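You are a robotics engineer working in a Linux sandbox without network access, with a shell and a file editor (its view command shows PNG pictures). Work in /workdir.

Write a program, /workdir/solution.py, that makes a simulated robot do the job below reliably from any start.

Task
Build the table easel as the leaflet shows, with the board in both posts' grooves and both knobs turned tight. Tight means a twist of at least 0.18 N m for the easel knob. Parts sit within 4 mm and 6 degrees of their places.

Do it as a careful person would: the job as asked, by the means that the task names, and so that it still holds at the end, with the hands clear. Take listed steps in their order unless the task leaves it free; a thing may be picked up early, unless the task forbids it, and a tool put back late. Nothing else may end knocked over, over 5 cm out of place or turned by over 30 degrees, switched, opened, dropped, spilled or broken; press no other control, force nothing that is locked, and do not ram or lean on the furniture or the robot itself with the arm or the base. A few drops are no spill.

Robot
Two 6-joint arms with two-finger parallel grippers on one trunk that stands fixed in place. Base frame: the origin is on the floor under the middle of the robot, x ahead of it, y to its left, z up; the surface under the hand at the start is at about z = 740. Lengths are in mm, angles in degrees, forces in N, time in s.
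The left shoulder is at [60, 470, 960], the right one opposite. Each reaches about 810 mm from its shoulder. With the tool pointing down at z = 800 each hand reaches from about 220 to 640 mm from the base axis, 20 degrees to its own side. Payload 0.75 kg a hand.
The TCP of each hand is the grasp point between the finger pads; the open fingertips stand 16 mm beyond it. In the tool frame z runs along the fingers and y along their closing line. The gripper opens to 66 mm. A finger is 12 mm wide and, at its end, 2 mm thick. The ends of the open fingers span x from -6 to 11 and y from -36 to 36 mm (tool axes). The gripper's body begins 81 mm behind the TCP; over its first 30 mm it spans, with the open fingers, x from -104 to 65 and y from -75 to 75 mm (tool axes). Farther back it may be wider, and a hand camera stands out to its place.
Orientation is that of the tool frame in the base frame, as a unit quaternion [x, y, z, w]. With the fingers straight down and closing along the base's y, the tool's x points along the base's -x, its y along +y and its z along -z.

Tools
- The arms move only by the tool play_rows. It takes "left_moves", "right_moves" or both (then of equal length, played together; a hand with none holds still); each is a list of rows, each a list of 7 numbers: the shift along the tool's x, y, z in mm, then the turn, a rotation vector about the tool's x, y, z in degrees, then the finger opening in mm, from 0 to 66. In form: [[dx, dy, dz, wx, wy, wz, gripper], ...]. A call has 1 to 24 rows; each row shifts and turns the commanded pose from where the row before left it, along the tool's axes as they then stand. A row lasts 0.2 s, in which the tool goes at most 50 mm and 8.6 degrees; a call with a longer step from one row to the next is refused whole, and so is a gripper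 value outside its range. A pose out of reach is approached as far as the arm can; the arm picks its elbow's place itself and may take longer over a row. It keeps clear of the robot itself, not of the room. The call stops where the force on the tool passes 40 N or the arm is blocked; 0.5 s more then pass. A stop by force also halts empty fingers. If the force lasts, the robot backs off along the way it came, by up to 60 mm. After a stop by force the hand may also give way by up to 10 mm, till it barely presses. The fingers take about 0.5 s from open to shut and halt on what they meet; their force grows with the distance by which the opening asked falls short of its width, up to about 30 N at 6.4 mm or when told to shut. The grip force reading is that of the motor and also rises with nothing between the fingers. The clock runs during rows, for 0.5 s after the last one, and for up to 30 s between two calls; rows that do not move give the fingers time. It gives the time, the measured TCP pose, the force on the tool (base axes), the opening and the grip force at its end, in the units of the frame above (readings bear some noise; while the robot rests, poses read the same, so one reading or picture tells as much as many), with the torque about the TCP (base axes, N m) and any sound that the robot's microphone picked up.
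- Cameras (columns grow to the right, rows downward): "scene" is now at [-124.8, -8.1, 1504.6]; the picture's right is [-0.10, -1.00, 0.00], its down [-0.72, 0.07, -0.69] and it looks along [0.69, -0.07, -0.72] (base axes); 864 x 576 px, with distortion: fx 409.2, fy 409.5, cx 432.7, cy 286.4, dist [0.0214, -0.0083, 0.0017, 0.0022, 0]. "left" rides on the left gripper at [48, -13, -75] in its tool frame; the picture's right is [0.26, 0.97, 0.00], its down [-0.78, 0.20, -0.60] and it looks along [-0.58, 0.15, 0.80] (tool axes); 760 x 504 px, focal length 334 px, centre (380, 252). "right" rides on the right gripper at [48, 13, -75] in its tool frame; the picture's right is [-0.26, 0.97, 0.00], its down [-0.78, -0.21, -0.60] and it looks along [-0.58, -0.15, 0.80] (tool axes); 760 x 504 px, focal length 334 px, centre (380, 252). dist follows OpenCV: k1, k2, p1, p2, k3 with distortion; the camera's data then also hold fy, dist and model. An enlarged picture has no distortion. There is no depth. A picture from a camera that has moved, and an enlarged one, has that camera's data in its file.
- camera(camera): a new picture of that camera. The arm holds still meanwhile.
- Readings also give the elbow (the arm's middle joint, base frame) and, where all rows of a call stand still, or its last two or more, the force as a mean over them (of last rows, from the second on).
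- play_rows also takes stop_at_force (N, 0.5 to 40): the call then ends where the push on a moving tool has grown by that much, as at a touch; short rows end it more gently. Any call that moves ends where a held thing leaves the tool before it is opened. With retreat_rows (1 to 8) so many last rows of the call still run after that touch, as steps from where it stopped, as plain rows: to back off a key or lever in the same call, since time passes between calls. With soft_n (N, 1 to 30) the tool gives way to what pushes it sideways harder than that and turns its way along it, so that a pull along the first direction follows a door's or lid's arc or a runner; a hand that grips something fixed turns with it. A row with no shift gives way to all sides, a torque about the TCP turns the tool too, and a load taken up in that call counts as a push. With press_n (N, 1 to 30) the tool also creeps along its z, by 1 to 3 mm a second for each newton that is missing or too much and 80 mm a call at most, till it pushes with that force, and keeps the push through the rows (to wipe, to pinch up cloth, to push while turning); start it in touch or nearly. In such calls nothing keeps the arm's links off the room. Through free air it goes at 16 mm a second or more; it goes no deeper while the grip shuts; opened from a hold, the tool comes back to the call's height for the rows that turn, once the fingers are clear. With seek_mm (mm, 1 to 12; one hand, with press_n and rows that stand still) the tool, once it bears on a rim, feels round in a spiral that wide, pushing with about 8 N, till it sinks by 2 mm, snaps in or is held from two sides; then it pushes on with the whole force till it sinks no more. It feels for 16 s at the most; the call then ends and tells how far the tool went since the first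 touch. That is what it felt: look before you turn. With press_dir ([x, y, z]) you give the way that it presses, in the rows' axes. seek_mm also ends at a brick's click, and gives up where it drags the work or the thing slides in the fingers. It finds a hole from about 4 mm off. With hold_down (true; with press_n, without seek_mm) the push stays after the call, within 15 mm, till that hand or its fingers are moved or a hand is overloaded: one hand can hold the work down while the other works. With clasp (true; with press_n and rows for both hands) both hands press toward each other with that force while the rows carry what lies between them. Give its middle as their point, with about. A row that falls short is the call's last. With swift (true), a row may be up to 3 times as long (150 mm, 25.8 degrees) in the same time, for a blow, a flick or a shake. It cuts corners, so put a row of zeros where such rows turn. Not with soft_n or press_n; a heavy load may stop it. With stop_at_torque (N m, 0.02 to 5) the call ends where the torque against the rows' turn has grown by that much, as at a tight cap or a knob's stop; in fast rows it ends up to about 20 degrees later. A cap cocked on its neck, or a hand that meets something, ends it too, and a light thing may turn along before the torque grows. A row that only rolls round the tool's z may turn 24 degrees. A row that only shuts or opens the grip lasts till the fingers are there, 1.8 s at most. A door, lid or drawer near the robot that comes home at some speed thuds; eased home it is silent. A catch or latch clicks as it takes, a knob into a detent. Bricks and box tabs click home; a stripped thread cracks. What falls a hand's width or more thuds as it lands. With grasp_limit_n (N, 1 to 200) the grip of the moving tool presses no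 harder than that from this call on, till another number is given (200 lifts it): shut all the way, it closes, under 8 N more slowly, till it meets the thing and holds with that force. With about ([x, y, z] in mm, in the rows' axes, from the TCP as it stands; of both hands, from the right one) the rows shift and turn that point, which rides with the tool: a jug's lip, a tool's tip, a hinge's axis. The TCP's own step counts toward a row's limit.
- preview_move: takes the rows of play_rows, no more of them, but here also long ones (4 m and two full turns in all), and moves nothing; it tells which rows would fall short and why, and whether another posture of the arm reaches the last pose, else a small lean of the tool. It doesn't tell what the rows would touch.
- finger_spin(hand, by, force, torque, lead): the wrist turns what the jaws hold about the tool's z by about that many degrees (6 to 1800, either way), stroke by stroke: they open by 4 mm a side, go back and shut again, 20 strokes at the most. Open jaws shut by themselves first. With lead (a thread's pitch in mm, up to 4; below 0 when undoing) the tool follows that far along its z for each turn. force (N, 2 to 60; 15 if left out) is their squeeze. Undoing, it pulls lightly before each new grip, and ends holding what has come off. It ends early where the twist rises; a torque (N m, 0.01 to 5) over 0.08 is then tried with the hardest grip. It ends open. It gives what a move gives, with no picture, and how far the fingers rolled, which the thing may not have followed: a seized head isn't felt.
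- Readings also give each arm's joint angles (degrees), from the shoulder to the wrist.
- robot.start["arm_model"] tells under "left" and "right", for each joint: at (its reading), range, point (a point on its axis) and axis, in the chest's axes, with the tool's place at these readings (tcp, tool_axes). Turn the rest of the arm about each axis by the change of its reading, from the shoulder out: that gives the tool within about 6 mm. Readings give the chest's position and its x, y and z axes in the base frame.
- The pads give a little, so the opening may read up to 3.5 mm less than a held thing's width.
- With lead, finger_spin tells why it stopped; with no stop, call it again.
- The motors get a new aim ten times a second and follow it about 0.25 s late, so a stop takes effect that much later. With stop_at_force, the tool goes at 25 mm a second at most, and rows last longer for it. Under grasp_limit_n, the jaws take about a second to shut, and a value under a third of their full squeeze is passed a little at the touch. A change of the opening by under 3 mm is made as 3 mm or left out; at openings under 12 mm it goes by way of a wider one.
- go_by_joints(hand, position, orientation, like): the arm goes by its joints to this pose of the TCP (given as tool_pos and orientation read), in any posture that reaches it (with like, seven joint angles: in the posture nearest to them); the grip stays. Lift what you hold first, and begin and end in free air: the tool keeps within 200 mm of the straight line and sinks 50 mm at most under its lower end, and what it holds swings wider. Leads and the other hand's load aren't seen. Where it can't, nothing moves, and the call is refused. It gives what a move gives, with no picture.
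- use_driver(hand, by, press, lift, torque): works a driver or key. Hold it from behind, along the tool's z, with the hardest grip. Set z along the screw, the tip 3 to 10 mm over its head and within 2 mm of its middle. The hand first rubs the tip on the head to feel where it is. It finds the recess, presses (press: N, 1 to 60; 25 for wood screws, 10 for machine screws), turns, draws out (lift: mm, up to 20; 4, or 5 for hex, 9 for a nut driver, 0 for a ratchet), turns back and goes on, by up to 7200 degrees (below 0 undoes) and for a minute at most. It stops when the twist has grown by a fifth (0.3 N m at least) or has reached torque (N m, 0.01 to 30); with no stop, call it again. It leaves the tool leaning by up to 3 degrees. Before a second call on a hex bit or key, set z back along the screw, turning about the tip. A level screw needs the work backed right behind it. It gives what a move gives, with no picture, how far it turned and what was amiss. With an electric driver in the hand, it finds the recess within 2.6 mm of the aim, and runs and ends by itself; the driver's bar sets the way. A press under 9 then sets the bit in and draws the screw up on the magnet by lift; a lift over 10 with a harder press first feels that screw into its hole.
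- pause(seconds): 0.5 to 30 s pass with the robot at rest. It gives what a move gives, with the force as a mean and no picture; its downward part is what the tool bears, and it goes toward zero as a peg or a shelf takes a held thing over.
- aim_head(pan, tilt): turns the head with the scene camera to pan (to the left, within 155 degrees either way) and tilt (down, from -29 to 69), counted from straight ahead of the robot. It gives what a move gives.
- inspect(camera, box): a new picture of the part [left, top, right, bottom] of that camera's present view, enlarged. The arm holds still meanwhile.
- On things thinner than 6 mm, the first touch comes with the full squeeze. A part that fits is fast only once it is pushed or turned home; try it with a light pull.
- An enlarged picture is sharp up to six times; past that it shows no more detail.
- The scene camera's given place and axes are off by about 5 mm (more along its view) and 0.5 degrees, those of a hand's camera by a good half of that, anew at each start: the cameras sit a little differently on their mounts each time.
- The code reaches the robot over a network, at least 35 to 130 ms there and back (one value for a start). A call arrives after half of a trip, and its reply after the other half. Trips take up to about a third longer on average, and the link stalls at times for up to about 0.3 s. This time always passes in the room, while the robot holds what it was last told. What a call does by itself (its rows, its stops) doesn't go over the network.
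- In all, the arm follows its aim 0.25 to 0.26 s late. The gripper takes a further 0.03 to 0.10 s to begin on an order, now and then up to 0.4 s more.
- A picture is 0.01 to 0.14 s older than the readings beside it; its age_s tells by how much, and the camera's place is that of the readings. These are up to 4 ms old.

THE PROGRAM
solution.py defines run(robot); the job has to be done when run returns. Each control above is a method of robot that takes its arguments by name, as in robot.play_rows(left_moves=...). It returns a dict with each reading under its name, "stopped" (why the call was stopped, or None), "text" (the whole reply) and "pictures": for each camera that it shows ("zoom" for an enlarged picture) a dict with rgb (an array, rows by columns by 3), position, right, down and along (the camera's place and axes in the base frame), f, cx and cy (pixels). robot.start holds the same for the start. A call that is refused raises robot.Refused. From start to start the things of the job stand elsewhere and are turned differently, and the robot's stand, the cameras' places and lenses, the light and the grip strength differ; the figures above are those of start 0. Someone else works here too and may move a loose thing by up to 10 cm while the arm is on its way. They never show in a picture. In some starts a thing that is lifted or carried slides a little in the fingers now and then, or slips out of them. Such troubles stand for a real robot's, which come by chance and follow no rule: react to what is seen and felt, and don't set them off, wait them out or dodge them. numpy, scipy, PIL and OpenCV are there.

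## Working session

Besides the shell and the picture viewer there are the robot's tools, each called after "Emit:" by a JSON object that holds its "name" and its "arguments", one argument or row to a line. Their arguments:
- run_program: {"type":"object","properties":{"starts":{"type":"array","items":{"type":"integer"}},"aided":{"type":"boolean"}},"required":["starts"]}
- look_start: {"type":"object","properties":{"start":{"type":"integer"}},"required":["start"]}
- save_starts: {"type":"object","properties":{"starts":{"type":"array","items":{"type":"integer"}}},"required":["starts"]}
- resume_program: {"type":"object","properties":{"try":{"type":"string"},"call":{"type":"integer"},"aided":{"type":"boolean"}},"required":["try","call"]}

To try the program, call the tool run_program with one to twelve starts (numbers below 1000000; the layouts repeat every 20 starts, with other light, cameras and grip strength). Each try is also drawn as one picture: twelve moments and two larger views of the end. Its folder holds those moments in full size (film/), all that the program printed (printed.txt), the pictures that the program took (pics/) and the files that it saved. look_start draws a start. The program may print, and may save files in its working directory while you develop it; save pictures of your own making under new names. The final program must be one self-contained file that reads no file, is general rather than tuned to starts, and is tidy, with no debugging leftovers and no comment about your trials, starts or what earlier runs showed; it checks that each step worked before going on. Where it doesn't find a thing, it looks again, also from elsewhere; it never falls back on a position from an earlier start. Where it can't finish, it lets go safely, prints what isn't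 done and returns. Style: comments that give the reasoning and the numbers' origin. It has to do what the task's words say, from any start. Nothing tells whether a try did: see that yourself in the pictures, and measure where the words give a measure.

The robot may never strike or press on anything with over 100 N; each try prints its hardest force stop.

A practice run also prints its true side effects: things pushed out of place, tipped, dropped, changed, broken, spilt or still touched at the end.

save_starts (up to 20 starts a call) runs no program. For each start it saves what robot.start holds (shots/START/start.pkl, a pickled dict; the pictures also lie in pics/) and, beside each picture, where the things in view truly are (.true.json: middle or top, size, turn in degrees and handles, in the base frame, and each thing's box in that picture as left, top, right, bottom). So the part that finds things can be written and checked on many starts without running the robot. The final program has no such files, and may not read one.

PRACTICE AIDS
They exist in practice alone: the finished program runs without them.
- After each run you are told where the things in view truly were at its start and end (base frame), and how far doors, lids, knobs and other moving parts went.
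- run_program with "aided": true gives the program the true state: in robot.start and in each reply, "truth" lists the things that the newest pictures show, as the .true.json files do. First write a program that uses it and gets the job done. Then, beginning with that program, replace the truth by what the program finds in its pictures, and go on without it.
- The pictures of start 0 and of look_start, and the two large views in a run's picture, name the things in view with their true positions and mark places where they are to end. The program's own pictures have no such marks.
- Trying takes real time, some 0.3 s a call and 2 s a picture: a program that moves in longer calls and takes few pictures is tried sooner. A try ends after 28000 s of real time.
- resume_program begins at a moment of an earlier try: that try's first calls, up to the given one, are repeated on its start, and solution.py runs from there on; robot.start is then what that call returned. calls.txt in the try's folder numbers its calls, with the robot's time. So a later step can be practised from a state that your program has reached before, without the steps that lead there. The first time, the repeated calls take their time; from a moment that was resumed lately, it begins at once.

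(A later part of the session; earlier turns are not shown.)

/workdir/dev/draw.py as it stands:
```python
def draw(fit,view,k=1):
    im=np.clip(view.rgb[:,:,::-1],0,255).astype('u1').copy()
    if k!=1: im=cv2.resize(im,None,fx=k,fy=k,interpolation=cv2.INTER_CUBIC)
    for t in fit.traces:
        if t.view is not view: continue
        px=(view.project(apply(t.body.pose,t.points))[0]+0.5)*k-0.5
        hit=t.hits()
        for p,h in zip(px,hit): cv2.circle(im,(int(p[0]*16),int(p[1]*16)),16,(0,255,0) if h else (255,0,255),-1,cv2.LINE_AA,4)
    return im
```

```bash
cd /workdir && cat src/80_skills.py src/90_job.py dev/logger.py dev/build.sh dev/e6.py
```

```text
# ---------------------------------------------------------------------------
# Skills: taking a part, setting it into its place, and moving the base.
# ---------------------------------------------------------------------------

GRIP_FORCE = dict(roll=16, cup=9)      # paper and thin plastic; all else takes the full squeeze


def corners(thing):
    return apply(thing.pose, thing.shape.corners)


class Hands:
    def __init__(self, room):
        self.room, self.planner = room, Planner(room)

    # -- through free air

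    def go(self, arm, q):
        for via in self.planner.way(arm, q):
            arm.jump(via)

    def go_to(self, arm, tool, near):
        q = arm.posture(tool, near, 1.0)
        if q is None:
            raise Trouble(f"the {arm.hand} arm doesn't reach")
        self.go(arm, q)

    def home(self, arm):
        """Beside the table's corner, clear of the other arm and of the scene camera's view."""
        return arm.postures(frame(-Z, -X, (250, 520 * arm.side, 1050)))[0]

    def park(self, arm):
        if np.abs(arm.q - self.home(arm)).max() > 8:
            self.go(arm, self.home(arm))

    def calibrate(self, arm):
        """Looks at the things on the table with the wrist bent and rolled in several ways, from so high
        that the readings' errors do no harm."""
        target = middle(self.room.all("base")[0]) + (0, 120 * arm.side, 0)
        for tilt, swing, roll in ((0, 0, 0), (35, -50, 0), (35, 20, 60), (25, 70, -60)):
            rotation = turn(Z, -35 * arm.side + swing * arm.side) @ turn(Y, -tilt) @ frame(-Z, -X) @ turn(Z, roll)
            sight = (rotation @ arm.camera.local)[:3, 2]
            tool = shift(*target - 220 * unit(sight * (1, 1, 0)) * (1 + sight[2])) @ shift(0, 0, 210) @ rotation
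            found = arm.postures(tool, 5)
            if found:
                self.go(arm, min(found, key=strain))
                self.room.look([arm])

    # -- taking

    def pick(self, plan, rise):
        arm, part, grasp = plan.arm, plan.part, plan.grasp
        arm.set_grip(grasp.opening)
        self.go_to(arm, grasp.approach(part.pose)[0], plan.start)
        part.loosen((2, 2, 0.5), (0.3, 0.3, 1.5))
        for step in (1, 2):
            self.room.look([arm], [corners(part)], [part])
            tools = grasp.approach(part.pose)
            arm.move(tools[step], pace=4, free=step == 1)
        if not isinstance(grasp, Scoop):
            arm.settle(tools[2], [PINCH], 1.3, 2)
        note("at grasp", difference(arm.tool.pose, tools[2]))
        self.close(arm, grasp, part)
        if isinstance(grasp, Scoop):
            part.pose = arm.tool.pose @ inverse(grasp.local)
        self.take_hold(arm, part, grasp)
        arm.move(shift(0, 0, rise + grasp.extra_rise) @ arm.tool.pose, free=False)
        self.check_hold(arm, [corners(part)], 1.5)
        note("lifted", arm.opening, difference(part.local, inverse(grasp.local), grasp.point))

    def close(self, arm, grasp, part):
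        arm.set_grip(0, GRIP_FORCE.get(part.name, 200))
        note("closed", arm.opening, grasp.width)
        if not grasp.holds(arm.opening) or arm.opening > grasp.width + 8:
            raise Trouble(f"the fingers didn't close on the {part.name}")

    def take_hold(self, arm, part, grasp):
        """The closing fingers centre the part and square it up."""
        part.attach(arm.tool)
        point, axis = apply(part.local, grasp.point), part.local[:3, :3] @ grasp.axis
        part.local = shift(0, -point[1]) @ turn(np.cross(axis, Y), angle_between(axis, Y), point) @ part.local
        part.allow((0.4, 0.2, 0.4), (0.3, 0.5, 0.3), grasp.point)
        part.guesses, arm.held, arm.grasp = [], part, grasp

    def check_hold(self, arm, spots, slide, *wanted):
        """Looks how the part lies in the fingers, where it may have moved by some `slide` mm."""
        if not arm.grasp.holds(arm.opening):
            raise Trouble(f"the {arm.held.name} has left the fingers")
        arm.held.loosen(slide * np.array([1, 0.4, 1]), slide * np.array([1, 2, 1]))
        self.room.look([arm], spots, [arm.held, *wanted])

    # -- setting in

    def carry(self, arm, goal):
        """To above the goal, in the best way for the part as it now lies in the hand."""
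        arm.grasp.local = inverse(arm.held.local)
        plan = self.planner.transfer(arm.held, None, 0, goal)
        if not plan:
            raise Trouble(f"the {arm.hand} hand can't bring the {arm.held.name} there as it holds it")
        self.go_to(arm, shift(0, 0, goal.depth + HOVER) @ plan.end @ arm.grasp.local, plan.arrival)

    def tool_for(self, arm, goal, height):
        """The tool's pose that holds the part so high over its place."""
        return shift(0, 0, height) @ goal.nearest(arm.held.pose) @ inverse(arm.held.local)

    def tips(self, arm, goal):
        """The held part's tips in the tool's axes."""
        return apply(inverse(arm.tool.pose), goal.tips_of(arm.held.pose))

    def watch(self, arm, goal, slide):
        spot = np.r_[goal.tips_of(arm.held.pose), goal.marks() + goal.depth * Z]
        self.check_hold(arm, [spot], slide, *goal.supports())
        note("   seen", goal.miss(arm.held.pose).ravel(), difference(arm.held.pose, goal.nearest(arm.held.pose))[3:])

    def enter(self, arm, goal):
        """Lines the tips up just over the rim and lowers them. The arm is too soft to slide them sideways
        on the rim, so where they land on it they are lifted and lined up anew."""
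        part = arm.held
        self.watch(arm, goal, 1.5)
        for attempt in range(9):
            tips = self.tips(arm, goal)
            arm.move(self.tool_for(arm, goal, goal.depth + 5), point=tips.mean(0), pace=4, free=attempt == 0)
            self.watch(arm, goal, 0.3 if attempt == 0 else 1)
            # From the fourth try on the aim wanders, in case the pictures mislead.
            aside = turn(Z, 137 * attempt)[:3, 0] * 0.3 * max(0, attempt - 2)
            tips = self.tips(arm, goal)
            arm.settle(shift(*aside) @ self.tool_for(arm, goal, goal.depth + 2.5), tips, 0.65, 6)
            note("   settled", goal.miss(part.pose).ravel())
            arm.nudge(shift(*aside) @ self.tool_for(arm, goal, goal.depth - 6), tips, free=False)
            note("   pushed", attempt, goal.miss(part.pose).ravel())
            if goal.miss(part.pose)[:, 2].max() < goal.depth - 2.5:
                self.watch(arm, goal, 0.7)
                if goal.miss(part.pose)[:, 2].max() < goal.depth - 2.5:
                    return
        raise Trouble(f"the {part.name} doesn't go in")

    def slide_home(self, arm, goal):
        """In short pushes, so that a jam builds up little force: the arm gives a mm for each 0.75 N."""
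        part, stalls = arm.held, 0
        while stalls < 3:
            height = goal.miss(part.pose)[:, 2].mean()
            if height < 0.8:
                return
            arm.move(self.tool_for(arm, goal, max(height - 22, 0) - 3 - 3 * stalls),
                     point=self.tips(arm, goal).mean(0), pace=4, free=False)
            note("   slid", goal.miss(part.pose).ravel())
            if height - goal.miss(part.pose)[:, 2].mean() < 2:
                stalls += 1
                self.watch(arm, goal, 1)

    def let_go(self, arm, goal):
        part = arm.held
        arm.relax()
        arm.set_grip(arm.grasp.opening)
        arm.held = None
        part.attach(self.room.all("base")[0])
        part.guesses = [part.local]
        part.pose = goal.nearest(part.pose)
        part.allow(0.25, 0.3, apply(inverse(part.pose), goal.marks().mean(0)))
        part.loosen(0.8, 1.2)
        arm.move(arm.tool.pose @ shift(0, 0, -STANDOFF), pace=5)
        self.room.look([arm], [corners(part)], [part])
        note("END", part.name, goal.miss(part.pose).ravel(), difference(part.pose, goal.nearest(part.pose))[3:])

    # -- moving the base

    def drag(self, base, path):
        """Slides the base along a path, held at its two ends, as far as one grasp allows."""
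        arms = self.room.arms
        while not (plan := self.planner.drag(base, path)):
            path = path[:len(path) * 2 // 3]
            if len(path) < 2:
                raise Trouble("the hands can't both reach the base")
        walls, runs, postures = zip(*plan)
        for arm, wall, (first, *_) in zip(arms, walls, postures):
            arm.set_grip(wall.opening)
            self.go(arm, first)
        base.loosen((2, 2, 0), (0, 0, 1))
        self.room.look(arms, [corners(base)], [base])
        if gap(base.pose, path[0])[0] > 6:
            raise Trouble("the base has moved")
        for arm, tools in zip(arms, runs):
            arm.move(base.pose @ inverse(path[0]) @ tools[1], pace=5, free=False)
        try:
            for arm, wall in zip(arms, walls):
                self.close(arm, wall, base)
            self.pull(base, path, walls, [tools[1:-1] for tools in runs])
        finally:
            for arm, wall in zip(arms, walls):
                arm.relax()
                arm.set_grip(wall.opening)
            for arm in arms:
                arm.move(arm.tool.pose @ shift(0, 0, -STANDOFF), free=False)
            base.loosen((3, 3, 0), (0, 0, 2))
        self.room.look(arms, [corners(base)], [base])
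        note("base", base.pose[:2, 3], heading(base.pose[:3, 0]), "wanted", path[-1][:2, 3], heading(path[-1][:3, 0]))

    def pull(self, base, path, walls, runs):
        """The soft joints trail under the base's friction, so each hand adds a level force that grows with
        what the base trailed, up to 8 N, and takes 1.5 N of its weight."""
        arms = self.room.arms

        def pads():
            return np.array([apply(arm.tool.pose, PINCH) for arm in arms])

        holds, forces = apply(inverse(base.pose), pads()), np.zeros((2, 3))
        for k in [*range(1, len(path)), len(path) - 1]:
            spots, moves = apply(path[k], holds), {}
            for arm, tools, spot, force in zip(arms, runs, spots, forces):
                q = arm.posture(pose(tools[k][:3, :3], spot) @ shift(*-PINCH), arm.q)
                if q is None:
                    raise Trouble("the hands can't both reach the base")
                aim = arm.aim_for(q, q - arm.q) + arm.lead(q, force + 1.5 * Z)
                moves[arm.hand + "_moves"] = arm.rows(np.linspace(arm.aim, aim, 7)[1:])
            reply = self.room.robot.play_rows(**moves)
            for arm in arms:
                arm.read(reply)
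                arm.aim = None if reply["stopped"] else arm.aim
            if not all(wall.holds(arm.opening) for arm, wall in zip(arms, walls)):
                return
            swung = turn(Z, heading(pads()[1] - pads()[0]) - heading(holds[1] - holds[0]))
            base.pose = shift(*(pads().mean(0) - apply(swung, holds.mean(0)))[:2], BASE_TOP) @ swung
            forces = 0.9 * forces + 0.2 * (spots - apply(base.pose, holds))
            forces /= np.maximum(1, np.linalg.norm(forces, axis=1, keepdims=True) / 8)
            note("   dragged", k, (pads() - spots).ravel().round(), forces[:, :2].ravel().round(1), *[np.round(reply[h + "_wrist_force"]) for h in SIDE], arms[0].opening, arms[1].opening)
            if reply["stopped"]:
                return

# ---------------------------------------------------------------------------
# The job, in the leaflet's order.
# ---------------------------------------------------------------------------

class PostTops:
    """A frame midway between the two posts' tops, with x toward the right one. The posts have some play
    in their sockets, and board and rail have to meet them where they stand."""

    def __init__(self, goals):
        self.goals = goals

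    @property
    def pose(self):
        left, right = (apply(goal.part.pose, (0, 0, POST_LENGTH)) for goal in self.goals)
        return frame(Z, right - left, (left + right) / 2)


class Builder:
    def __init__(self, robot):
        self.room = Room(robot)
        self.hands = Hands(self.room)
        self.planner = self.hands.planner
        self.goals = []

    @property
    def base(self):
        return self.room.all("base")[0]

    def prepare(self):
        room = self.room
        for arm in room.arms:
            room.fit_camera(arm)
            arm.jump(self.hands.home(arm))
        room.face_table()
        room.take_stock()
        if room.missing():
            raise Trouble(f"not found: {room.missing()}")
        for arm in room.arms:
            self.hands.calibrate(arm)
            self.hands.park(arm)

    def list_goals(self):
        """Of each pair the place that is harder to reach from the parts' tray comes first."""
        base, sides = self.base, dict(left=-1, right=1)
        forks = [Goal(f"{side} fork", "fork", base, shift(sides[side] * FORK_X, FORK_Y, -SLOT_DEPTH) @ turn(Z, 90),
                      SLOT_DEPTH, alike=turns(Z, 2)) for side in ("right", "left")]
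        roll = Goal("paper roll", "roll", base, shift(0, FORK_Y, NOTCH_FLOOR + 5 - SLOT_DEPTH) @ turn(Y, 90), 18,
                    [(0, 0, -FORK_X), (0, 0, FORK_X)], [a @ b for a in turns(Z, 12) for b in turns(X, 2)], forks)
        posts = [Goal(f"{side} post", "post", base, shift(s * POST_X, 0, -SOCKET_DEPTH) @ turn(Z, 90 + 90 * s),
                      SOCKET_DEPTH) for side, s in sides.items()]
        tops, groove = PostTops(posts), POST_LENGTH - SOCKET_DEPTH
        board = Goal("board", "board", tops, shift(0, 0, BOARD_HEIGHT / 2 - groove), groove,
                     [(s * BOARD_WIDTH / 2, 0, -BOARD_HEIGHT / 2) for s in (-1, 1)],
                     [a @ b for a in turns(Z, 2) for b in turns(X, 2)], posts)
        rail = Goal("rail", "rail", tops, shift(0, 0, RAIL_THICKNESS / 2), STUD_LENGTH,
                    [(s * POST_X, 0, -RAIL_THICKNESS / 2) for s in (-1, 1)],
                    [a @ b for a in turns(Z, 2) for b in turns(X, 2)], posts)
        knobs = [Goal(f"{side} knob", "knob", tops, shift(s * POST_X, 0, RAIL_THICKNESS), STUD_LENGTH - RAIL_THICKNESS,
                      alike=turns(Z, 12), under=posts) for side, s in sides.items()]
        cups = [Goal(f"{side} cup", "cup", base, shift(sides[side] * CUP_X, CUP_Y, -RECESS_DEPTH), RECESS_DEPTH,
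                     alike=turns(Z, 16)) for side in ("right", "left")]
        self.goals = [*forks, roll, *posts, board, rail, *knobs, *cups]

    # -- the base

    def base_path(self):
        """Both studs are in reach of a hand from above only if the base lies across, near the table's edge.
        It is turned midway between the trays, by a quarter turn or so at a time, with its corners on the table."""
        right, left = sorted((corners(tray)[:, 1] for tray in self.room.all("tray")), key=np.mean)
        between, spare = (right.max() + left.min()) / 2, max(0, (left.min() - right.max()) / 2 - 145)
        place = shift(self.room.near_edge() + 80, np.clip(0, between - spare, between + spare), BASE_TOP) @ turn(Z, -90)
        distance, angle = gap(place, self.base.pose)
        if distance < 22 and angle < 8:
            return None
        marks = [self.base.pose]
        if angle > 25:
            now = heading(self.base.pose[:3, 0])
            rest = wrap(-90 - now)
            pivot = shift(max(self.room.near_edge() + 128, 375), between, BASE_TOP)
            marks += [pivot @ turn(Z, now), pivot @ turn(Z, now + (rest if angle < 110 else rest / 2))]
        if angle < 110:
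            marks.append(place)
        path = marks[:1]
        for a, b in zip(marks, marks[1:]):
            count = int(np.dot(gap(a, b), (1, 1.7)) / 16) + 1      # a recess goes 1.7 mm for each degree
            path += [blend(a, b, k / count) for k in range(1, count + 1)]
        return path

    def place_base(self):
        for _ in range(5):
            path = self.base_path()
            if path is None:
                return
            self.hands.drag(self.base, path)
            self.survey()

    # -- the parts

    def survey(self):
        for arm in self.room.arms:
            self.hands.park(arm)
        self.room.review()
        checkpoint(self)

    def rise(self, part):
        """How far a part has to be lifted to be free."""
        inside = [goal.depth - goal.miss(part.pose)[:, 2].min() for goal in self.goals[:5] + self.goals[-2:]
                  if goal.kind == part.name and np.abs(goal.miss(part.pose)[:, :2]).max() < 6]
        return max([30] + [depth + HOVER for depth in inside])

    def stations(self, goal):
        """Places where a part can be put down to be taken anew, by the other hand or from another side."""
        if goal.kind == "post":
            return [Goal("socket", "post", self.base, goal.local @ spin, goal.depth) for spin in turns(Z, 4)[1:]]
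        if goal.kind == "fork":
            return [other for other in self.goals if other.kind == "fork" and other is not goal and not other.part]
        if goal.kind == "knob":
            return [Goal("rail's top", "knob", goal.parent, shift(x, 0, RAIL_THICKNESS), 0, alike=turns(Z, 12),
                         under=goal.under) for x in (-50, -25, 0)]
        return []

    def plan(self, goal):
        loose = [part for part in self.room.all(goal.kind) if all(part is not other.part for other in self.goals)]

        def last_leg(part, start, rise):
            return self.planner.transfer(part, start, rise, goal, knob_grasps(start) if goal.kind == "knob" else None)

        plans = [plan for plan in (last_leg(part, part.pose, self.rise(part)) for part in loose) if plan]
        for station in self.stations(goal) if not plans else ():
            for part in loose:
                first = self.planner.transfer(part, part.pose, self.rise(part), station)
                second = first and last_leg(part, first.end, max(30, station.depth + HOVER))
                if second:
                    plans.append(first._replace(cost=first.cost + second.cost))
        if not plans:
            raise Trouble(f"no hand can bring a {goal.kind} to its place")
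        plan = min(plans, key=lambda plan: plan.cost)
        note("PLAN", goal.title, "->", plan.goal.title, round(plan.cost, 1), plan.arm.hand, plan.grasp.point, plan.start.round(), plan.arrival.round())
        return plan

    def fill(self, goal):
        for _ in range(4):
            plan = self.plan(goal)
            arm, part = plan.arm, plan.part
            self.hands.pick(plan, self.rise(part))
            self.hands.carry(arm, plan.goal)
            self.hands.enter(arm, plan.goal)
            self.hands.slide_home(arm, plan.goal)
            self.hands.let_go(arm, plan.goal)
            if plan.goal is goal and np.abs(goal.miss(part.pose)).max() < 2.5:
                goal.part = part
            self.survey()
            if goal.part:
                return
        raise Trouble(f"the {goal.title} isn't in its place")

    def build(self):
        if not self.goals:
            self.prepare()
            self.list_goals()
        self.place_base()
        for goal in self.goals:
            if not goal.part and goal.kind != "knob":
                self.fill(goal)


def run(robot):
    Builder(robot).build()

# ---- development only: record every call ----
import pickle as _pk, sys as _sys, time as _tm, base64 as _b64, traceback as _tb
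np.set_printoptions(precision=2,suppress=True,linewidth=220,legacy='1.25')
class _Rec:
    def __init__(s,robot):
        s._r=robot; s.Refused=robot.Refused; s.start=robot.start; s._f=open('log.pkl','wb'); s.n=_N0; s._put('start',{},robot.start)
    def _put(s,n,k,r):
        if isinstance(r,dict): r={**r,'pictures':{c:{a:b for a,b in p.items() if a!='rgb'} for c,p in r.get('pictures',{}).items()}}
        _pk.dump((n,k,r),s._f); s._f.flush()
    def __getattr__(s,n):
        def call(**k):
            s.n+=1
            try: r=getattr(s._r,n)(**k)
            except s.Refused as e:
                s.n-=1; note('REFUSED',n,str(e)[:200]); raise
            s._put(n,k,r)
            if r.get('stopped'): note('STOPPED',n,r['stopped'])
            if 'sound' in r and r['sound']: note('SOUND',r['sound'])
            return r
        return call
_vi=View.__init__; _fi=Fit.__init__
def _v(s,picture,carrier,offset=np.eye(4),balance=(1,1,1)):
    _vi(s,picture,carrier,offset,balance); s._d=(int(np.asarray(picture['rgb'])[::8,::8].sum()),{a:b for a,b in picture.items() if a!='rgb'},offset,balance)
def _f(s,views,subjects,free,others=()):
    s._d=(list(views),list(subjects),list(others),[b.doubt for b in free]); _fi(s,views,subjects,free,others)
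View.__init__=_v; Fit.__init__=_f; _ff=None
def trace_fit(fit,tag=''):
    global _ff
    _ff=_ff or open('fits.pkl','wb'); views,subjects,others,doubts=fit._d
    B=list(dict.fromkeys(x for b in subjects+others+fit.free+[v.carrier for v in views] for x in b.lineage())); ix=lambda l:[B.index(b) for b in l]
    _pk.dump(dict(n=_rec.n,tag=tag,views=[(*v._d,B.index(v.carrier)) for v in views],subjects=ix(subjects),others=ix(others),free=ix(fit.free),doubts=doubts,starts=fit.starts,
        bodies=[(b.name,float(b.shape.middle[1] if b.name=='finger' else -b.shape.solids[3].middle[1]) if b.name in('finger','tool') else 0,b.local,B.index(b.parent) if b.parent else None,b.pivot) for b in B]),_ff); _ff.flush()
    note('      fit',tag,' '.join('%s %.2f'%(b.name,fit.firmness(b)) for b in dict.fromkeys(t.body for t in fit.traces) if fit.lengths([b])[1]>20 and fit.firmness(b)<0.65),'|',*[fit.moved(b) for b in fit.free if b.name in('tool','head')])
def checkpoint(B):
    R=B.room; T=R.things; ix=lambda t:T.index(t) if t in T else None
    d=dict(n=_rec.n,things=[(t.name,t.local if t.parent in T else t.pose,ix(t.parent),t.play,t.pivot) for t in T],head=R.head.local,goals=[ix(g.part) for g in B.goals],
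           arms=[{k:getattr(a,k) for k in('errors','covariance','trails','balance','grip','aim','q')}|dict(cam=a.camera.local) for a in R.arms])
    _pk.dump(d,open('ck%03d.pkl'%_rec.n,'wb')); note('CHECKPOINT')
def restore(robot):
    B=Builder(robot); R=B.room; d=_pk.loads(_b64.b64decode(_CK)); R.head.local=d['head']
    for a,s in zip(R.arms,d['arms']):
        a.camera.local=s.pop('cam'); a.__dict__.update(s); a.update_bodies()
    R.things=[Body(n,SHAPES[n],l) for n,l,*_ in d['things']]
    for t,(n,l,p,play,pivot) in zip(R.things,d['things']): t.parent=None if p is None else R.things[p]; t.play=t.doubt=play; t.pivot=pivot
    R.face_table(); B.list_goals()
    for g,k in zip(B.goals,d['goals']): g.part=None if k is None else R.things[k]
    return B
_run=run
def run(robot):
    global _out,_rec,note
    _rec=_Rec(robot); _out=open('notes.txt','w'); t0=_tm.time()
    def note(*a): print('[%d]'%_rec.n,*a,file=_out,flush=True)
    try:
        if 'experiment' in globals(): experiment(restore(_rec) if _CK else Builder(_rec))
        elif _CK: restore(_rec).build()
        else: _run(_rec)
    except Exception as e:
        note(_tb.format_exc()); print('CRASH',repr(e)[:200])
    finally: print('calls %d wall %.0f s'%(_rec.n,_tm.time()-t0))
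#!/bin/bash
# build.sh [experiment file or -] [checkpoint file]
cd /workdir
{ cat src/[0-9]*.py; [ -n "$1" ] && [ "$1" != - ] && cat $1
  if [ -n "$2" ]; then echo "_CK='$(base64 -w0 $2)'"; echo "_N0=$(basename $2 .pkl | sed 's/ck0*//')"; else echo "_CK=None;_N0=0"; fi
  cat dev/logger.py; } > solution.py
python3 -c "import runpy; runpy.run_path('solution.py')"
def experiment(B):
    R,H=B.room,B.hands; B.prepare(); B.list_goals(); B.place_base()
    goal=B.goals[3]; plan=B.plan(goal); arm,part=plan.arm,plan.part
    H.pick(plan,30); H.carry(arm,goal); H.watch(arm,goal,1.5)
    axes=B.base.pose[:3,:3]; D=goal.depth
    for off in [(0,0),(1.5,0),(0,1.5),(-1.5,0),(0,-1.5),(0,0)]:
      for way in ('plain','seek','sweep'):
        a=shift(*axes@np.r_[off,0])
        tips=H.tips(arm,goal); arm.move(H.tool_for(arm,goal,D+6),point=tips.mean(0),pace=4,free=False); H.watch(arm,goal,1); tips=H.tips(arm,goal)
        if way=='sweep':
            u=axes@unit([1,1,0]); foot=goal.marks()[0]+D*Z
            def T(back,h,th): return a@shift(*-back*u+h*Z)@turn(np.cross(Z,u),th,foot)@H.tool_for(arm,goal,D)
            arm.move(T(3.5,5,7),point=tips[0],pace=4); arm.settle(T(3.5,4,7),tips,1.0,3); m0=goal.miss(part.pose).ravel()
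            arm.move(T(3.5,-2.5,7),T(-5,-5,7),T(-5,-9,2),T(0,-10,0),point=tips[0],pace=1.5,free=False); txt=''
        else:
            arm.settle(a@H.tool_for(arm,goal,D+2.5),tips,0.65,6); m0=goal.miss(part.pose).ravel(); txt=''
            if way=='plain': arm.nudge(a@H.tool_for(arm,goal,D-8),tips,free=False)
            else:
                r=R.robot.play_rows(**{arm.hand+'_moves':[[0,0,0,0,0,0,0]]*5},press_n=8,seek_mm=4,press_dir=(-arm.tool.pose[2,:3]).tolist())
                arm.read(r); arm.aim=None; txt=str(r['stopped'])+' '+r['text'][:260].replace('\n',' ')
        m1=goal.miss(part.pose).ravel(); H.watch(arm,goal,1.5)
        note('TEST',way,off,m0,m1,goal.miss(part.pose).ravel(),difference(part.pose,goal.nearest(part.pose))[3:],'base',B.base.pose[:2,3],txt)
    arm.move(H.tool_for(arm,goal,D+8),point=tips.mean(0),pace=4,free=False)
    H.enter(arm,goal); H.slide_home(arm,goal); H.let_go(arm,goal); goal.part=part; B.survey()
    for g in (4,0,1,5,6,9,10): B.fill(B.goals[g])
```

```bash
cd /workdir && grep -v "cand\|nudge" runs/016_start8/notes.txt | cut -c1-200 | tail -90; cat dev/fits.py; ls runs/016_start8 runs/016_start8/film | head -60
```

```text
[614]    pushed 1 [-0.17  0.12 15.84]
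[616]       fit  roll 0.53 rail 0.64 | [-0.01  0.21 -0.23 -0.04 -0.11  0.01]
[616]    seen [-0.07  0.43 15.2 ] [0.35 0.1  0.3 ]
[617]    slid [ 0.04  0.16 -0.45]
[622]       fit  post 0.52 | [-0.03 -0.38  0.28  0.11 -0.06  0.02]
[622] END fork [ 0.01 -0.08 -0.27] [-0.06  0.33  0.16]
[624]       fit   |
[624] CHECKPOINT
[624] PLAN board -> board 15.0 left [-23.9    0.    66.72] [-46.  26. 136. -78. -58. -59.] [-54.  21.  57.  -8.  87.  37.]
[628]       fit   | [-1.55 -0.4  -1.19  0.23 -0.08 -0.15]
[631]       fit  finger 0.45 | [-0.32  0.22 -0.1   0.06 -0.09 -0.12]
[632] at grasp [-0.63 -0.5  -0.17  0.17  0.05 -0.33]
[633] closed 6.9 4
[636]       fit   | [ 0.66 -0.24  0.3  -0.06 -0.07  0.04]
[636] lifted 3.1 [ 0.09 -0.23  0.72 -0.41 -0.6  -0.15]
[637] REFUSED go_by_joints it found no way there; nothing moved
[637] REFUSED go_by_joints it found no way there; nothing moved
[637] REFUSED go_by_joints it found no way there; nothing moved
[644]       fit  roll 0.37 | [-0.43 -0.45 -0.09  0.07  0.15  0.11]
[644]    seen [ -0.94   8.84 179.18  -1.29   9.56 162.72] [ 4.99 -0.07 -0.11]
[647]       fit astray board 0.10 roll 0.54 post 0.63 | [0.34 0.52 0.38 0.04 0.08 0.04]
[647]    refind board 0.97 [ 0.37  0.16 -0.02  0.05  6.91 -0.01]
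[647]       fit  roll 0.56 | [ 0.11 -0.28  0.01  0.1   0.03  0.02]
[647]    seen [ -0.05   9.66 178.77  -2.5   10.56 160.58] [ 5.52 -0.71 -0.78]
[653]    settled [ -2.26  -0.16 159.15  -3.21  -0.15 159.97]
[654]    pushed 0 [  0.98  -5.06 156.03   0.19  -5.05 156.7 ]
[657]       fit  roll 0.52 | [ 0.29  0.03  0.95  0.18 -0.09 -0.19]
[657]    seen [  0.43  10.91 177.27   1.83  12.29 154.54] [ 6.91 -1.39  0.34]
[663]    settled [ -1.68  -0.21 159.21  -2.13  -0.21 160.07]
[664]    pushed 1 [  2.3   -4.45 155.27   2.83  -4.45 156.18]
[667]       fit  roll 0.13 rail 0.07 | [ 0.82  0.49  0.6  -0.01 -0.05 -0.31]
[667]    seen [ -0.3   11.17 178.12   0.58  12.49 155.78] [6.79 0.36 0.29]
[673]    settled [ -1.31  -0.39 158.78  -1.71  -0.39 158.52]
[674]    pushed 2 [  0.96  -2.51 153.07   1.41  -2.51 152.37]
[676]       fit astray board 0.09 rail 0.05 post 0.05 finger 0.32 base 0.15 post 0.31 fork 0.26 fork 0.14 | [ 0.12  0.72  0.14  0.04  0.   -0.02]
[676]    refind board 0.91 [-1.72  0.1  -1.18  0.95 15.65 -0.8 ]
[676]    refind post 0.9 [-1.18 -1.26  1.24 -0.91 -6.2  -0.09]
[676]    refind post 0.54 [-0.71 -1.05 -2.16 -0.63 -5.97  2.46]
[676]       fit  rail 0.05 post 0.54 knob 0.61 base 0.14 fork 0.27 | [ 0.34  0.59  0.16  0.05  0.09 -0.15]
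[676]    seen [ -0.9   13.89 180.93  -2.07  21.02 129.51] [15.79  0.35 -0.31]
[679]       fit astray base 0.13 post 0.29 post 0.08 fork 0.31 | [ 0.25  1.36  1.04  0.16 -0.02 -0.22]
[679]    refind post 0.38 [-0.14 -0.59 -0.96  1.66 -2.06  0.47]
[679]    refind post 0.44 [-0.84  8.08  0.99  0.48 -4.1   7.16]
[679]       fit  base 0.10 post 0.53 fork 0.36 fork 0.40 | [ 0.28  1.3   0.98  0.15 -0.02 -0.22]
[679]    seen [  0.61  13.41 178.48  -5.79  16.59 143.22] [10.75  0.17 -1.94]
[685]    settled [ -0.42   1.06 157.74  -0.72   1.05 157.2 ]
[686]    pushed 3 [  1.63  -0.68 153.07   2.22  -0.66 152.04]
[688]       fit astray board 0.04 base 0.06 post 0.42 post 0.15 fork 0.06 | [-0.88 -0.01 -1.18  0.01 -0.08  0.05]
[688]    refind board 0.98 [-1.19  0.16 -0.7  -0.1  15.8  -0.5 ]
[688]    refind post 0.5 [-20.29  -4.85   1.28  -1.93   0.1   -2.76]
[688]       fit  base 0.08 post 0.42 post 0.55 fork 0.06 fork 0.17 | [-0.51  0.82 -1.61  0.   -0.15 -0.08]
[688]    seen [ -1.58  25.48 178.83  -3.    32.8  126.57] [16.    1.5  -0.23]
[691]       fit  base 0.12 post 0.41 post 0.46 fork 0.06 fork 0.17 | [ 0.01 -0.   -0.33  0.08 -0.06  0.03]
[691]    seen [ -1.24  24.24 177.94  -0.54  27.43 143.56] [10.45  0.85  0.29]
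[697]    settled [ -0.86  -0.35 158.27  -0.62  -0.33 159.11]
[698]    pushed 4 [  0.17  -0.77 152.61   1.84  -0.69 152.62]
[700]       fit astray board 0.10 base 0.08 post 0.35 post 0.10 fork 0.06 fork 0.06 | [-0.05  0.03 -0.07  0.01  0.01  0.01]
[700]    refind board 0.91 [ 0.05  0.12  1.06  0.19 15.91 -0.02]
[700]    refind post 0.42 [-24.17  -8.77  -4.06  -5.15  -1.5   26.31]
[700]    refind post 0.82 [-9.82 13.63  0.94 -3.07 -2.55  1.95]
[700]       fit  base 0.08 post 0.41 fork 0.06 fork 0.14 | [-0.04 -0.06  0.01 -0.01 -0.02  0.05]
[700]    seen [  4.64  12.59 181.12 -20.78  16.83 129.29] [15.79  2.06 -7.58]
[703]       fit astray board 0.12 base 0.03 post 0.13 post 0.05 fork 0.06 | [ 0.55 -0.64  0.47  0.02  0.05 -0.  ]
[703]    refind board 0.97 [  1.21  -0.3   -0.97   0.09 -16.19   1.11]
[703]    refind post 0.56 [ -1.41  -8.22   1.34  -2.78   9.52 -15.96]
[703]    refind post 0.0 [ 30.01 -17.19  -1.14   5.16  11.79 -12.26]
[703]       fit  base 0.03 post 0.55 post 0.05 fork 0.06 | [-0.08 -0.63  0.88  0.07 -0.05  0.11]
[703] Traceback (most recent call last):
  File "solution.py", line 2061, in run
    if 'experiment' in globals(): experiment(restore(_rec) if _CK else Builder(_rec))
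                                  ~~~~~~~~~~^^^^^^^^^^^^^^^^^^^^^^^^^^^^^^^^^^^^^^^^^
  File "solution.py", line 2005, in experiment
    for g in (4,0,1,5,6,9,10): B.fill(B.goals[g])
                               ~~~~~~^^^^^^^^^^^^
  File "solution.py", line 1959, in fill
    self.hands.enter(arm, plan.goal)
    ~~~~~~~~~~~~~~~~^^^^^^^^^^^^^^^^
  File "solution.py", line 1707, in enter
    self.watch(arm, goal, 0.3 if attempt == 0 else 1)
    ~~~~~~~~~~^^^^^^^^^^^^^^^^^^^^^^^^^^^^^^^^^^^^^^^
  File "solution.py", line 1696, in watch
    self.check_hold(arm, [spot], slide, *goal.supports())
    ~~~~~~~~~~~~~~~^^^^^^^^^^^^^^^^^^^^^^^^^^^^^^^^^^^^^^
  File "solution.py", line 1674, in check_hold
    self.room.look([arm], spots, [arm.held, *wanted])
    ~~~~~~~~~~~~~~^^^^^^^^^^^^^^^^^^^^^^^^^^^^^^^^^^^
  File "solution.py", line 1110, in look
    raise Trouble(f"the {thing.name} isn't where it was expected")
<run_path>.Trouble: the post isn't where it was expected

"""fits.py RUN_DIR n [n ...] : redraws recorded fits into dev/a.png"""
exec(open('/workdir/dev/lib.py').read())
note=lambda *a:None
def records(d):
    f=open(f'/workdir/runs/{d}/fits.pkl','rb'); L=[]
    while True:
        try: L.append(pickle.load(f))
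        except Exception: return L
_maps={}
def picmap(d):
    if d not in _maps:
        c=f'/workdir/runs/{d}/map.pkl'
        if not os.path.exists(c): pickle.dump({int(cv2.imread(p)[::8,::8].sum()):p for p in glob.glob(f'/workdir/runs/{d}/pics/*.png')},open(c,'wb'))
        _maps[d]=pickle.load(open(c,'rb'))
    return _maps[d]
_S={('finger',s):finger_shape(s) for s in(-1,1)}|{('tool',s):palm_shape(s) for s in(-1,1)}
def scene(d,r,start=False):
    B=[Body(n,_S.get((n,np.sign(s))) or {**SHAPES,'upper arm':UPPER_ARM_SHAPE,'forearm':FOREARM_SHAPE}.get(n),l) for n,s,l,p,pv in r['bodies']]
    for b,(n,s,l,p,pv) in zip(B,r['bodies']): b.parent=None if p is None else B[p]; b.pivot=pv
    for k,dbt,st in zip(r['free'],r['doubts'],r['starts']):
        if start: B[k].local=st; B[k].doubt=dbt
    V=[View({**pic,'rgb':cv2.imread(picmap(d)[cs])[:,:,::-1]},B[c],off,bal) for cs,pic,off,bal,c in r['views']]
    return V,*[[B[k] for k in r[key]] for key in('subjects','free','others')]
def paint(fit,views,label=''):
    ims=[]
    for v in views:
        im=np.clip(v.rgb[:,:,::-1],0,255).astype('u1').copy()
        for t in fit.traces:
            if t.view is v:
                for p,h in zip(v.project(apply(t.body.pose,t.points))[0],t.hits()): cv2.circle(im,(int(p[0]*16),int(p[1]*16)),16,(0,255,0) if h else (255,0,255),-1,cv2.LINE_AA,4)
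        cv2.putText(im,label,(5,22),0,0.8,(0,255,255),2); ims.append(im)
    return ims
if __name__=='__main__':
    d=sys.argv[1]; R=records(d); ims=[]
    for n in sys.argv[2:]:
        r=[r for r in R if r['n']<=int(n.rstrip('as')) and (r['tag']!='')==('a' in n)][-1]; V,*rest=scene(d,r,'s' in n); fit=Fit(V,*rest); ims+=paint(fit,V,str(r['n']))
        print(r['n'],' '.join('%s %.2f'%(b.name,fit.firmness(b)) for b in dict.fromkeys(t.body for t in fit.traces)))
    mont(ims,2,'/workdir/dev/a.png',1 if len(ims)<5 else 0.8)
runs/016_start8:
calls.txt
ck081.pkl
ck304.pkl
ck400.pkl
ck504.pkl
ck581.pkl
ck624.pkl
film
film.png
fits.pkl
log.pkl
notes.txt
pics
printed.txt
solution.py

runs/016_start8/film:
00_0s.png
01_35s.png
02_84s.png
03_122s.png
04_175s.png
05_258s.png
06_404s.png
07_563s.png
08_722s.png
09_860s.png
10_1059s.png
11_1184s.png
```

```bash
cd /workdir && cat dev/t13.py dev/lib.py dev/mont.py; cat shots/0/pics/000_scene.true.json | head -80
```

```text
exec(open('/workdir/dev/lib.py').read())
import time
note=lambda *a:print("    ",*a) if a[0]=="drag" or "-v" in os.environ.get("V","") else print("    ",*a[1:7],end="")
checkpoint=trace_fit=lambda *a:None
class R: pass
def mock(i):
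    r=R(); r.start=pickle.load(open(f'/workdir/shots/{i}/start.pkl','rb')); B=Builder(r); room=B.room
    for a in room.arms:
        a.camera.local=inverse(forward(a.side,a.q))@stated_pose(r.start['pictures'][a.hand]); a.q=B.hands.home(a); a.update_bodies()
    room.things=truth_bodies(i); B.list_goals(); return B
def dry(i):
    B=mock(i); room=B.room; P=B.planner; print('start',i)
    if room.missing(): print('   missing',room.missing()); return
    while (path:=B.base_path()):
        t=time.time()
        while not P.drag(B.base,path): path=path[:len(path)*2//3]; assert len(path)>1
        B.base.pose=path[-1]; print('    drag %.1fs'%(time.time()-t),len(path),path[-1][:2,3])
    for g in B.goals:
        while not g.part:
            t=time.time()
            try: p=B.plan(g)
            except Trouble as e:
                print('   FAIL',g.title,e); part=[x for x in room.all(g.kind) if all(x is not o.part for o in B.goals)][0]; part.pose=g.poses()[0]; g.part=part; break
            t1=time.time(); a=p.arm; a.opening=p.grasp.opening; n=[]
            try:
                n.append(len(P.way(a,p.start))); tools=p.grasp.approach(p.part.pose); tools.append(shift(0,0,B.rise(p.part))@tools[-1]); a.q=a.trace(tools,p.start)[-1]; a.opening=p.grasp.width; a.update_bodies()
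                p.part.parent=a.tool; p.part.local=inverse(p.grasp.local); a.held=p.part
                n.append(len(P.way(a,p.arrival))); a.held=None; p.part.parent=None; p.part.local=p.end
                a.q=a.trace(P.setting(p.end@p.grasp.local,p.goal),p.arrival)[-1]; a.opening=p.grasp.opening; a.update_bodies()
                n.append(len(P.way(a,B.hands.home(a))))
            except Trouble as e: print('   FAIL way',n,e)
            a.held=None; p.part.parent=None; p.part.local=p.end; a.q=B.hands.home(a); a.update_bodies()
            print('         plan %.1fs ways %.1fs'%(t1-t,time.time()-t1),n,'z',(p.end@p.grasp.local)[:3,2])
            if p.goal is g: g.part=p.part
if __name__=='__main__':
  for i in map(int,sys.argv[1:]): dry(i)
import glob, json, pickle, sys, os
import numpy as np, cv2
np.set_printoptions(precision=2,suppress=True,linewidth=200)
for _f in sorted(glob.glob('/workdir/src/[0-9]*.py')): exec(compile(open(_f).read(),_f,'exec'))
sys.path.insert(0,'/workdir/dev')
from mont import mont
def loadpic(p):
    c=json.load(open(p+'.json')); c['rgb']=cv2.imread(p+'.png')[:,:,::-1]; return c
exec(open('/workdir/dev/draw.py').read())
def truth_bodies(i,things=None):
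    T=things or json.load(open(f'/workdir/shots/{i}/pics/000_scene.true.json'))['things']; out=[]
    ry=[t['yaw'] for t in T if t['name']=='paper roll'][0]
    for t in T:
        n=t['name'].split()[-1]
        if n not in SHAPES: continue
        sh=SHAPES[n]; mid=(sh.corners.min(0)+sh.corners.max(0))/2
        if n=='tray': t={**t,'yaw':t['yaw']+90,'centre':[*t['centre'][:2],748]}
        yaw=t['yaw']; R={'fork':turn(X,-90),'board':turn(X,-90),'roll':turn(Y,90),'post':turn(Y,90)@turn(Z,180)}.get(n,np.eye(4))
        if n=='post': yaw=ry
        out.append(Body(n,SHAPES[n],shift(*t['centre'])@turn(Z,yaw)@R@shift(*-mid)))
    return out
def rundir(n=None):
    return sorted(glob.glob('/workdir/runs/*'))[-1] if n is None else glob.glob('/workdir/runs/%03d_*'%int(n))[0]
def readlog(d):
    f=open(glob.glob(d+'/**/log.pkl',recursive=True)[0],'rb'); L=[]
    while True:
        try: L.append(pickle.load(f))
        except EOFError: return L
def callpic(d,k): return loadpic(glob.glob(d+'/pics/%03d_*.png'%k)[0][:-4])
import sys,cv2,glob,numpy as np
def mont(ims,cols,out,scale=1):
    h=max(i.shape[0] for i in ims);w=max(i.shape[1] for i in ims)
    ims=[cv2.copyMakeBorder(i,0,h-i.shape[0],0,w-i.shape[1],0) for i in ims]
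    while len(ims)%cols: ims.append(np.zeros_like(ims[0]))
    m=np.vstack([np.hstack(ims[i:i+cols]) for i in range(0,len(ims),cols)])
    if scale!=1: m=cv2.resize(m,None,fx=scale,fy=scale,interpolation=cv2.INTER_AREA)
    cv2.imwrite(out,m)
if __name__=='__main__':
    cols=int(sys.argv[1]);scale=float(sys.argv[2]);ims=[]
    for f in sys.argv[3:]:
        i=cv2.imread(f); cv2.putText(i,f.split('/')[-1][:-4],(5,22),0,0.8,(0,255,255),2); ims.append(i)
    mont(ims,cols,'/workdir/dev/a.png',scale)
{"time_s": 0.0, "things": [{"name": "easel base", "centre": [418.0, -96.0, 755.0], "size": [250.0, 172.0, 30.0], "yaw": -93.0, "tilt": 0, "foot_top_z": [740.0, 770.0], "box": [391, 307, 511, 381]}, {"name": "roll fork", "centre": [348.0, 205.0, 750.0], "size": [34.0, 68.0, 12.0], "yaw": -91.0, "tilt": 0, "foot_top_z": [744.0, 756.0], "box": [298, 368, 319, 401]}, {"name": "grooved post", "centre": [462.0, -314.0, 755.0], "size": [22.0, 22.0, 202.0], "yaw": -51.0, "tilt": 90, "foot_top_z": [744.0, 766.0], "box": [523, 288, 558, 359]}, {"name": "water cup", "centre": [355.0, 338.0, 771.0], "size": [44.0, 44.0, 54.0], "yaw": -95.0, "tilt": 0, "foot_top_z": [744.0, 798.0], "box": [224, 365, 255, 398]}, {"name": "roll fork", "centre": [342.0, 137.0, 750.0], "size": [34.0, 68.0, 12.0], "yaw": -98.0, "tilt": 0, "foot_top_z": [744.0, 756.0], "box": [329, 368, 353, 400]}, {"name": "grooved post", "centre": [462.0, -368.0, 755.0], "size": [22.0, 22.0, 202.0], "yaw": -51.0, "tilt": 90, "foot_top_z": [744.0, 766.0], "box": [545, 286, 582, 357]}, {"name": "water cup", "centre": [349.0, 266.0, 771.0], "size": [44.0, 44.0, 54.0], "yaw": -95.0, "tilt": 0, "foot_top_z": [744.0, 798.0], "box": [261, 364, 291, 397]}, {"name": "easel board", "centre": [501.0, 225.0, 758.0], "size": [189.0, 156.0,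 4.0], "yaw": -95.0, "tilt": 0, "foot_top_z": [756.0, 760.0], "box": [256, 298, 351, 353]}, {"name": "easel rail", "centre": [462.0, -426.0, 750.0], "size": [232.0, 24.0, 12.0], "yaw": 1.0, "tilt": 0, "foot_top_z": [744.0, 756.0], "box": [563, 281, 609, 360]}, {"name": "paper roll", "centre": [458.0, -504.0, 767.0], "size": [212.0, 42.0, 42.0], "yaw": 1.0, "tilt": 0, "foot_top_z": [746.0, 788.0], "box": [597, 278, 645, 350]}, {"name": "easel knob", "centre": [309.0, -349.0, 754.0], "size": [33.0, 33.0, 21.0], "yaw": 91.0, "tilt": 0, "foot_top_z": [744.0, 765.0], "box": [566, 366, 584, 383]}, {"name": "easel knob", "centre": [310.0, -429.0, 754.0], "size": [33.0, 33.0, 21.0], "yaw": 91.0, "tilt": 0, "foot_top_z": [744.0, 765.0], "box": [604, 362, 622, 380]}, {"name": "easel tray", "centre": [441.0, 230.0, 748.0], "size": [280.0, 330.0, 16.0], "yaw": -95.0, "tilt": 0, "foot_top_z": [740.0, 756.0], "box": [214, 292, 371, 421]}, {"name": "easel tray", "centre": [432.0, -418.0, 752.0], "size": [280.0, 330.0, 25.0], "yaw": -89.0, "tilt": 0, "foot_top_z": [740.0, 765.0], "box": [510, 274, 679, 400]}, {"name": "leaflet", "centre": [758.0, -142.0, 873.0], "size": [420.0, 193.0, 265.0], "yaw": -85.0, "tilt": 0, "foot_top_z": [740.0, 1005.0], "box": [361, 143, 532, 280]}]}
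```

```bash
cd /workdir && python3 dev/fits.py 016_start8 636 644 647 657
```

```text
636 board 0.99 cup 0.73 finger 1.00 finger 1.00
644 base 0.96 board 0.95 roll 0.44 rail 0.93 post 0.92 knob 0.99 knob 0.94 finger 0.91 finger 1.00 post 0.66 fork 0.94 fork 0.81
647 base 0.96 board 0.97 roll 0.57 rail 0.94 post 0.93 knob 0.99 knob 1.00 finger 1.00 finger 1.00 post 0.93 fork 0.96 fork 0.87
657 board 0.94 roll 0.53 rail 0.78 post 0.82 knob 0.93 knob 0.98 finger 1.00 finger 0.89 base 0.97 post 0.93 fork 0.96 fork 0.90
```

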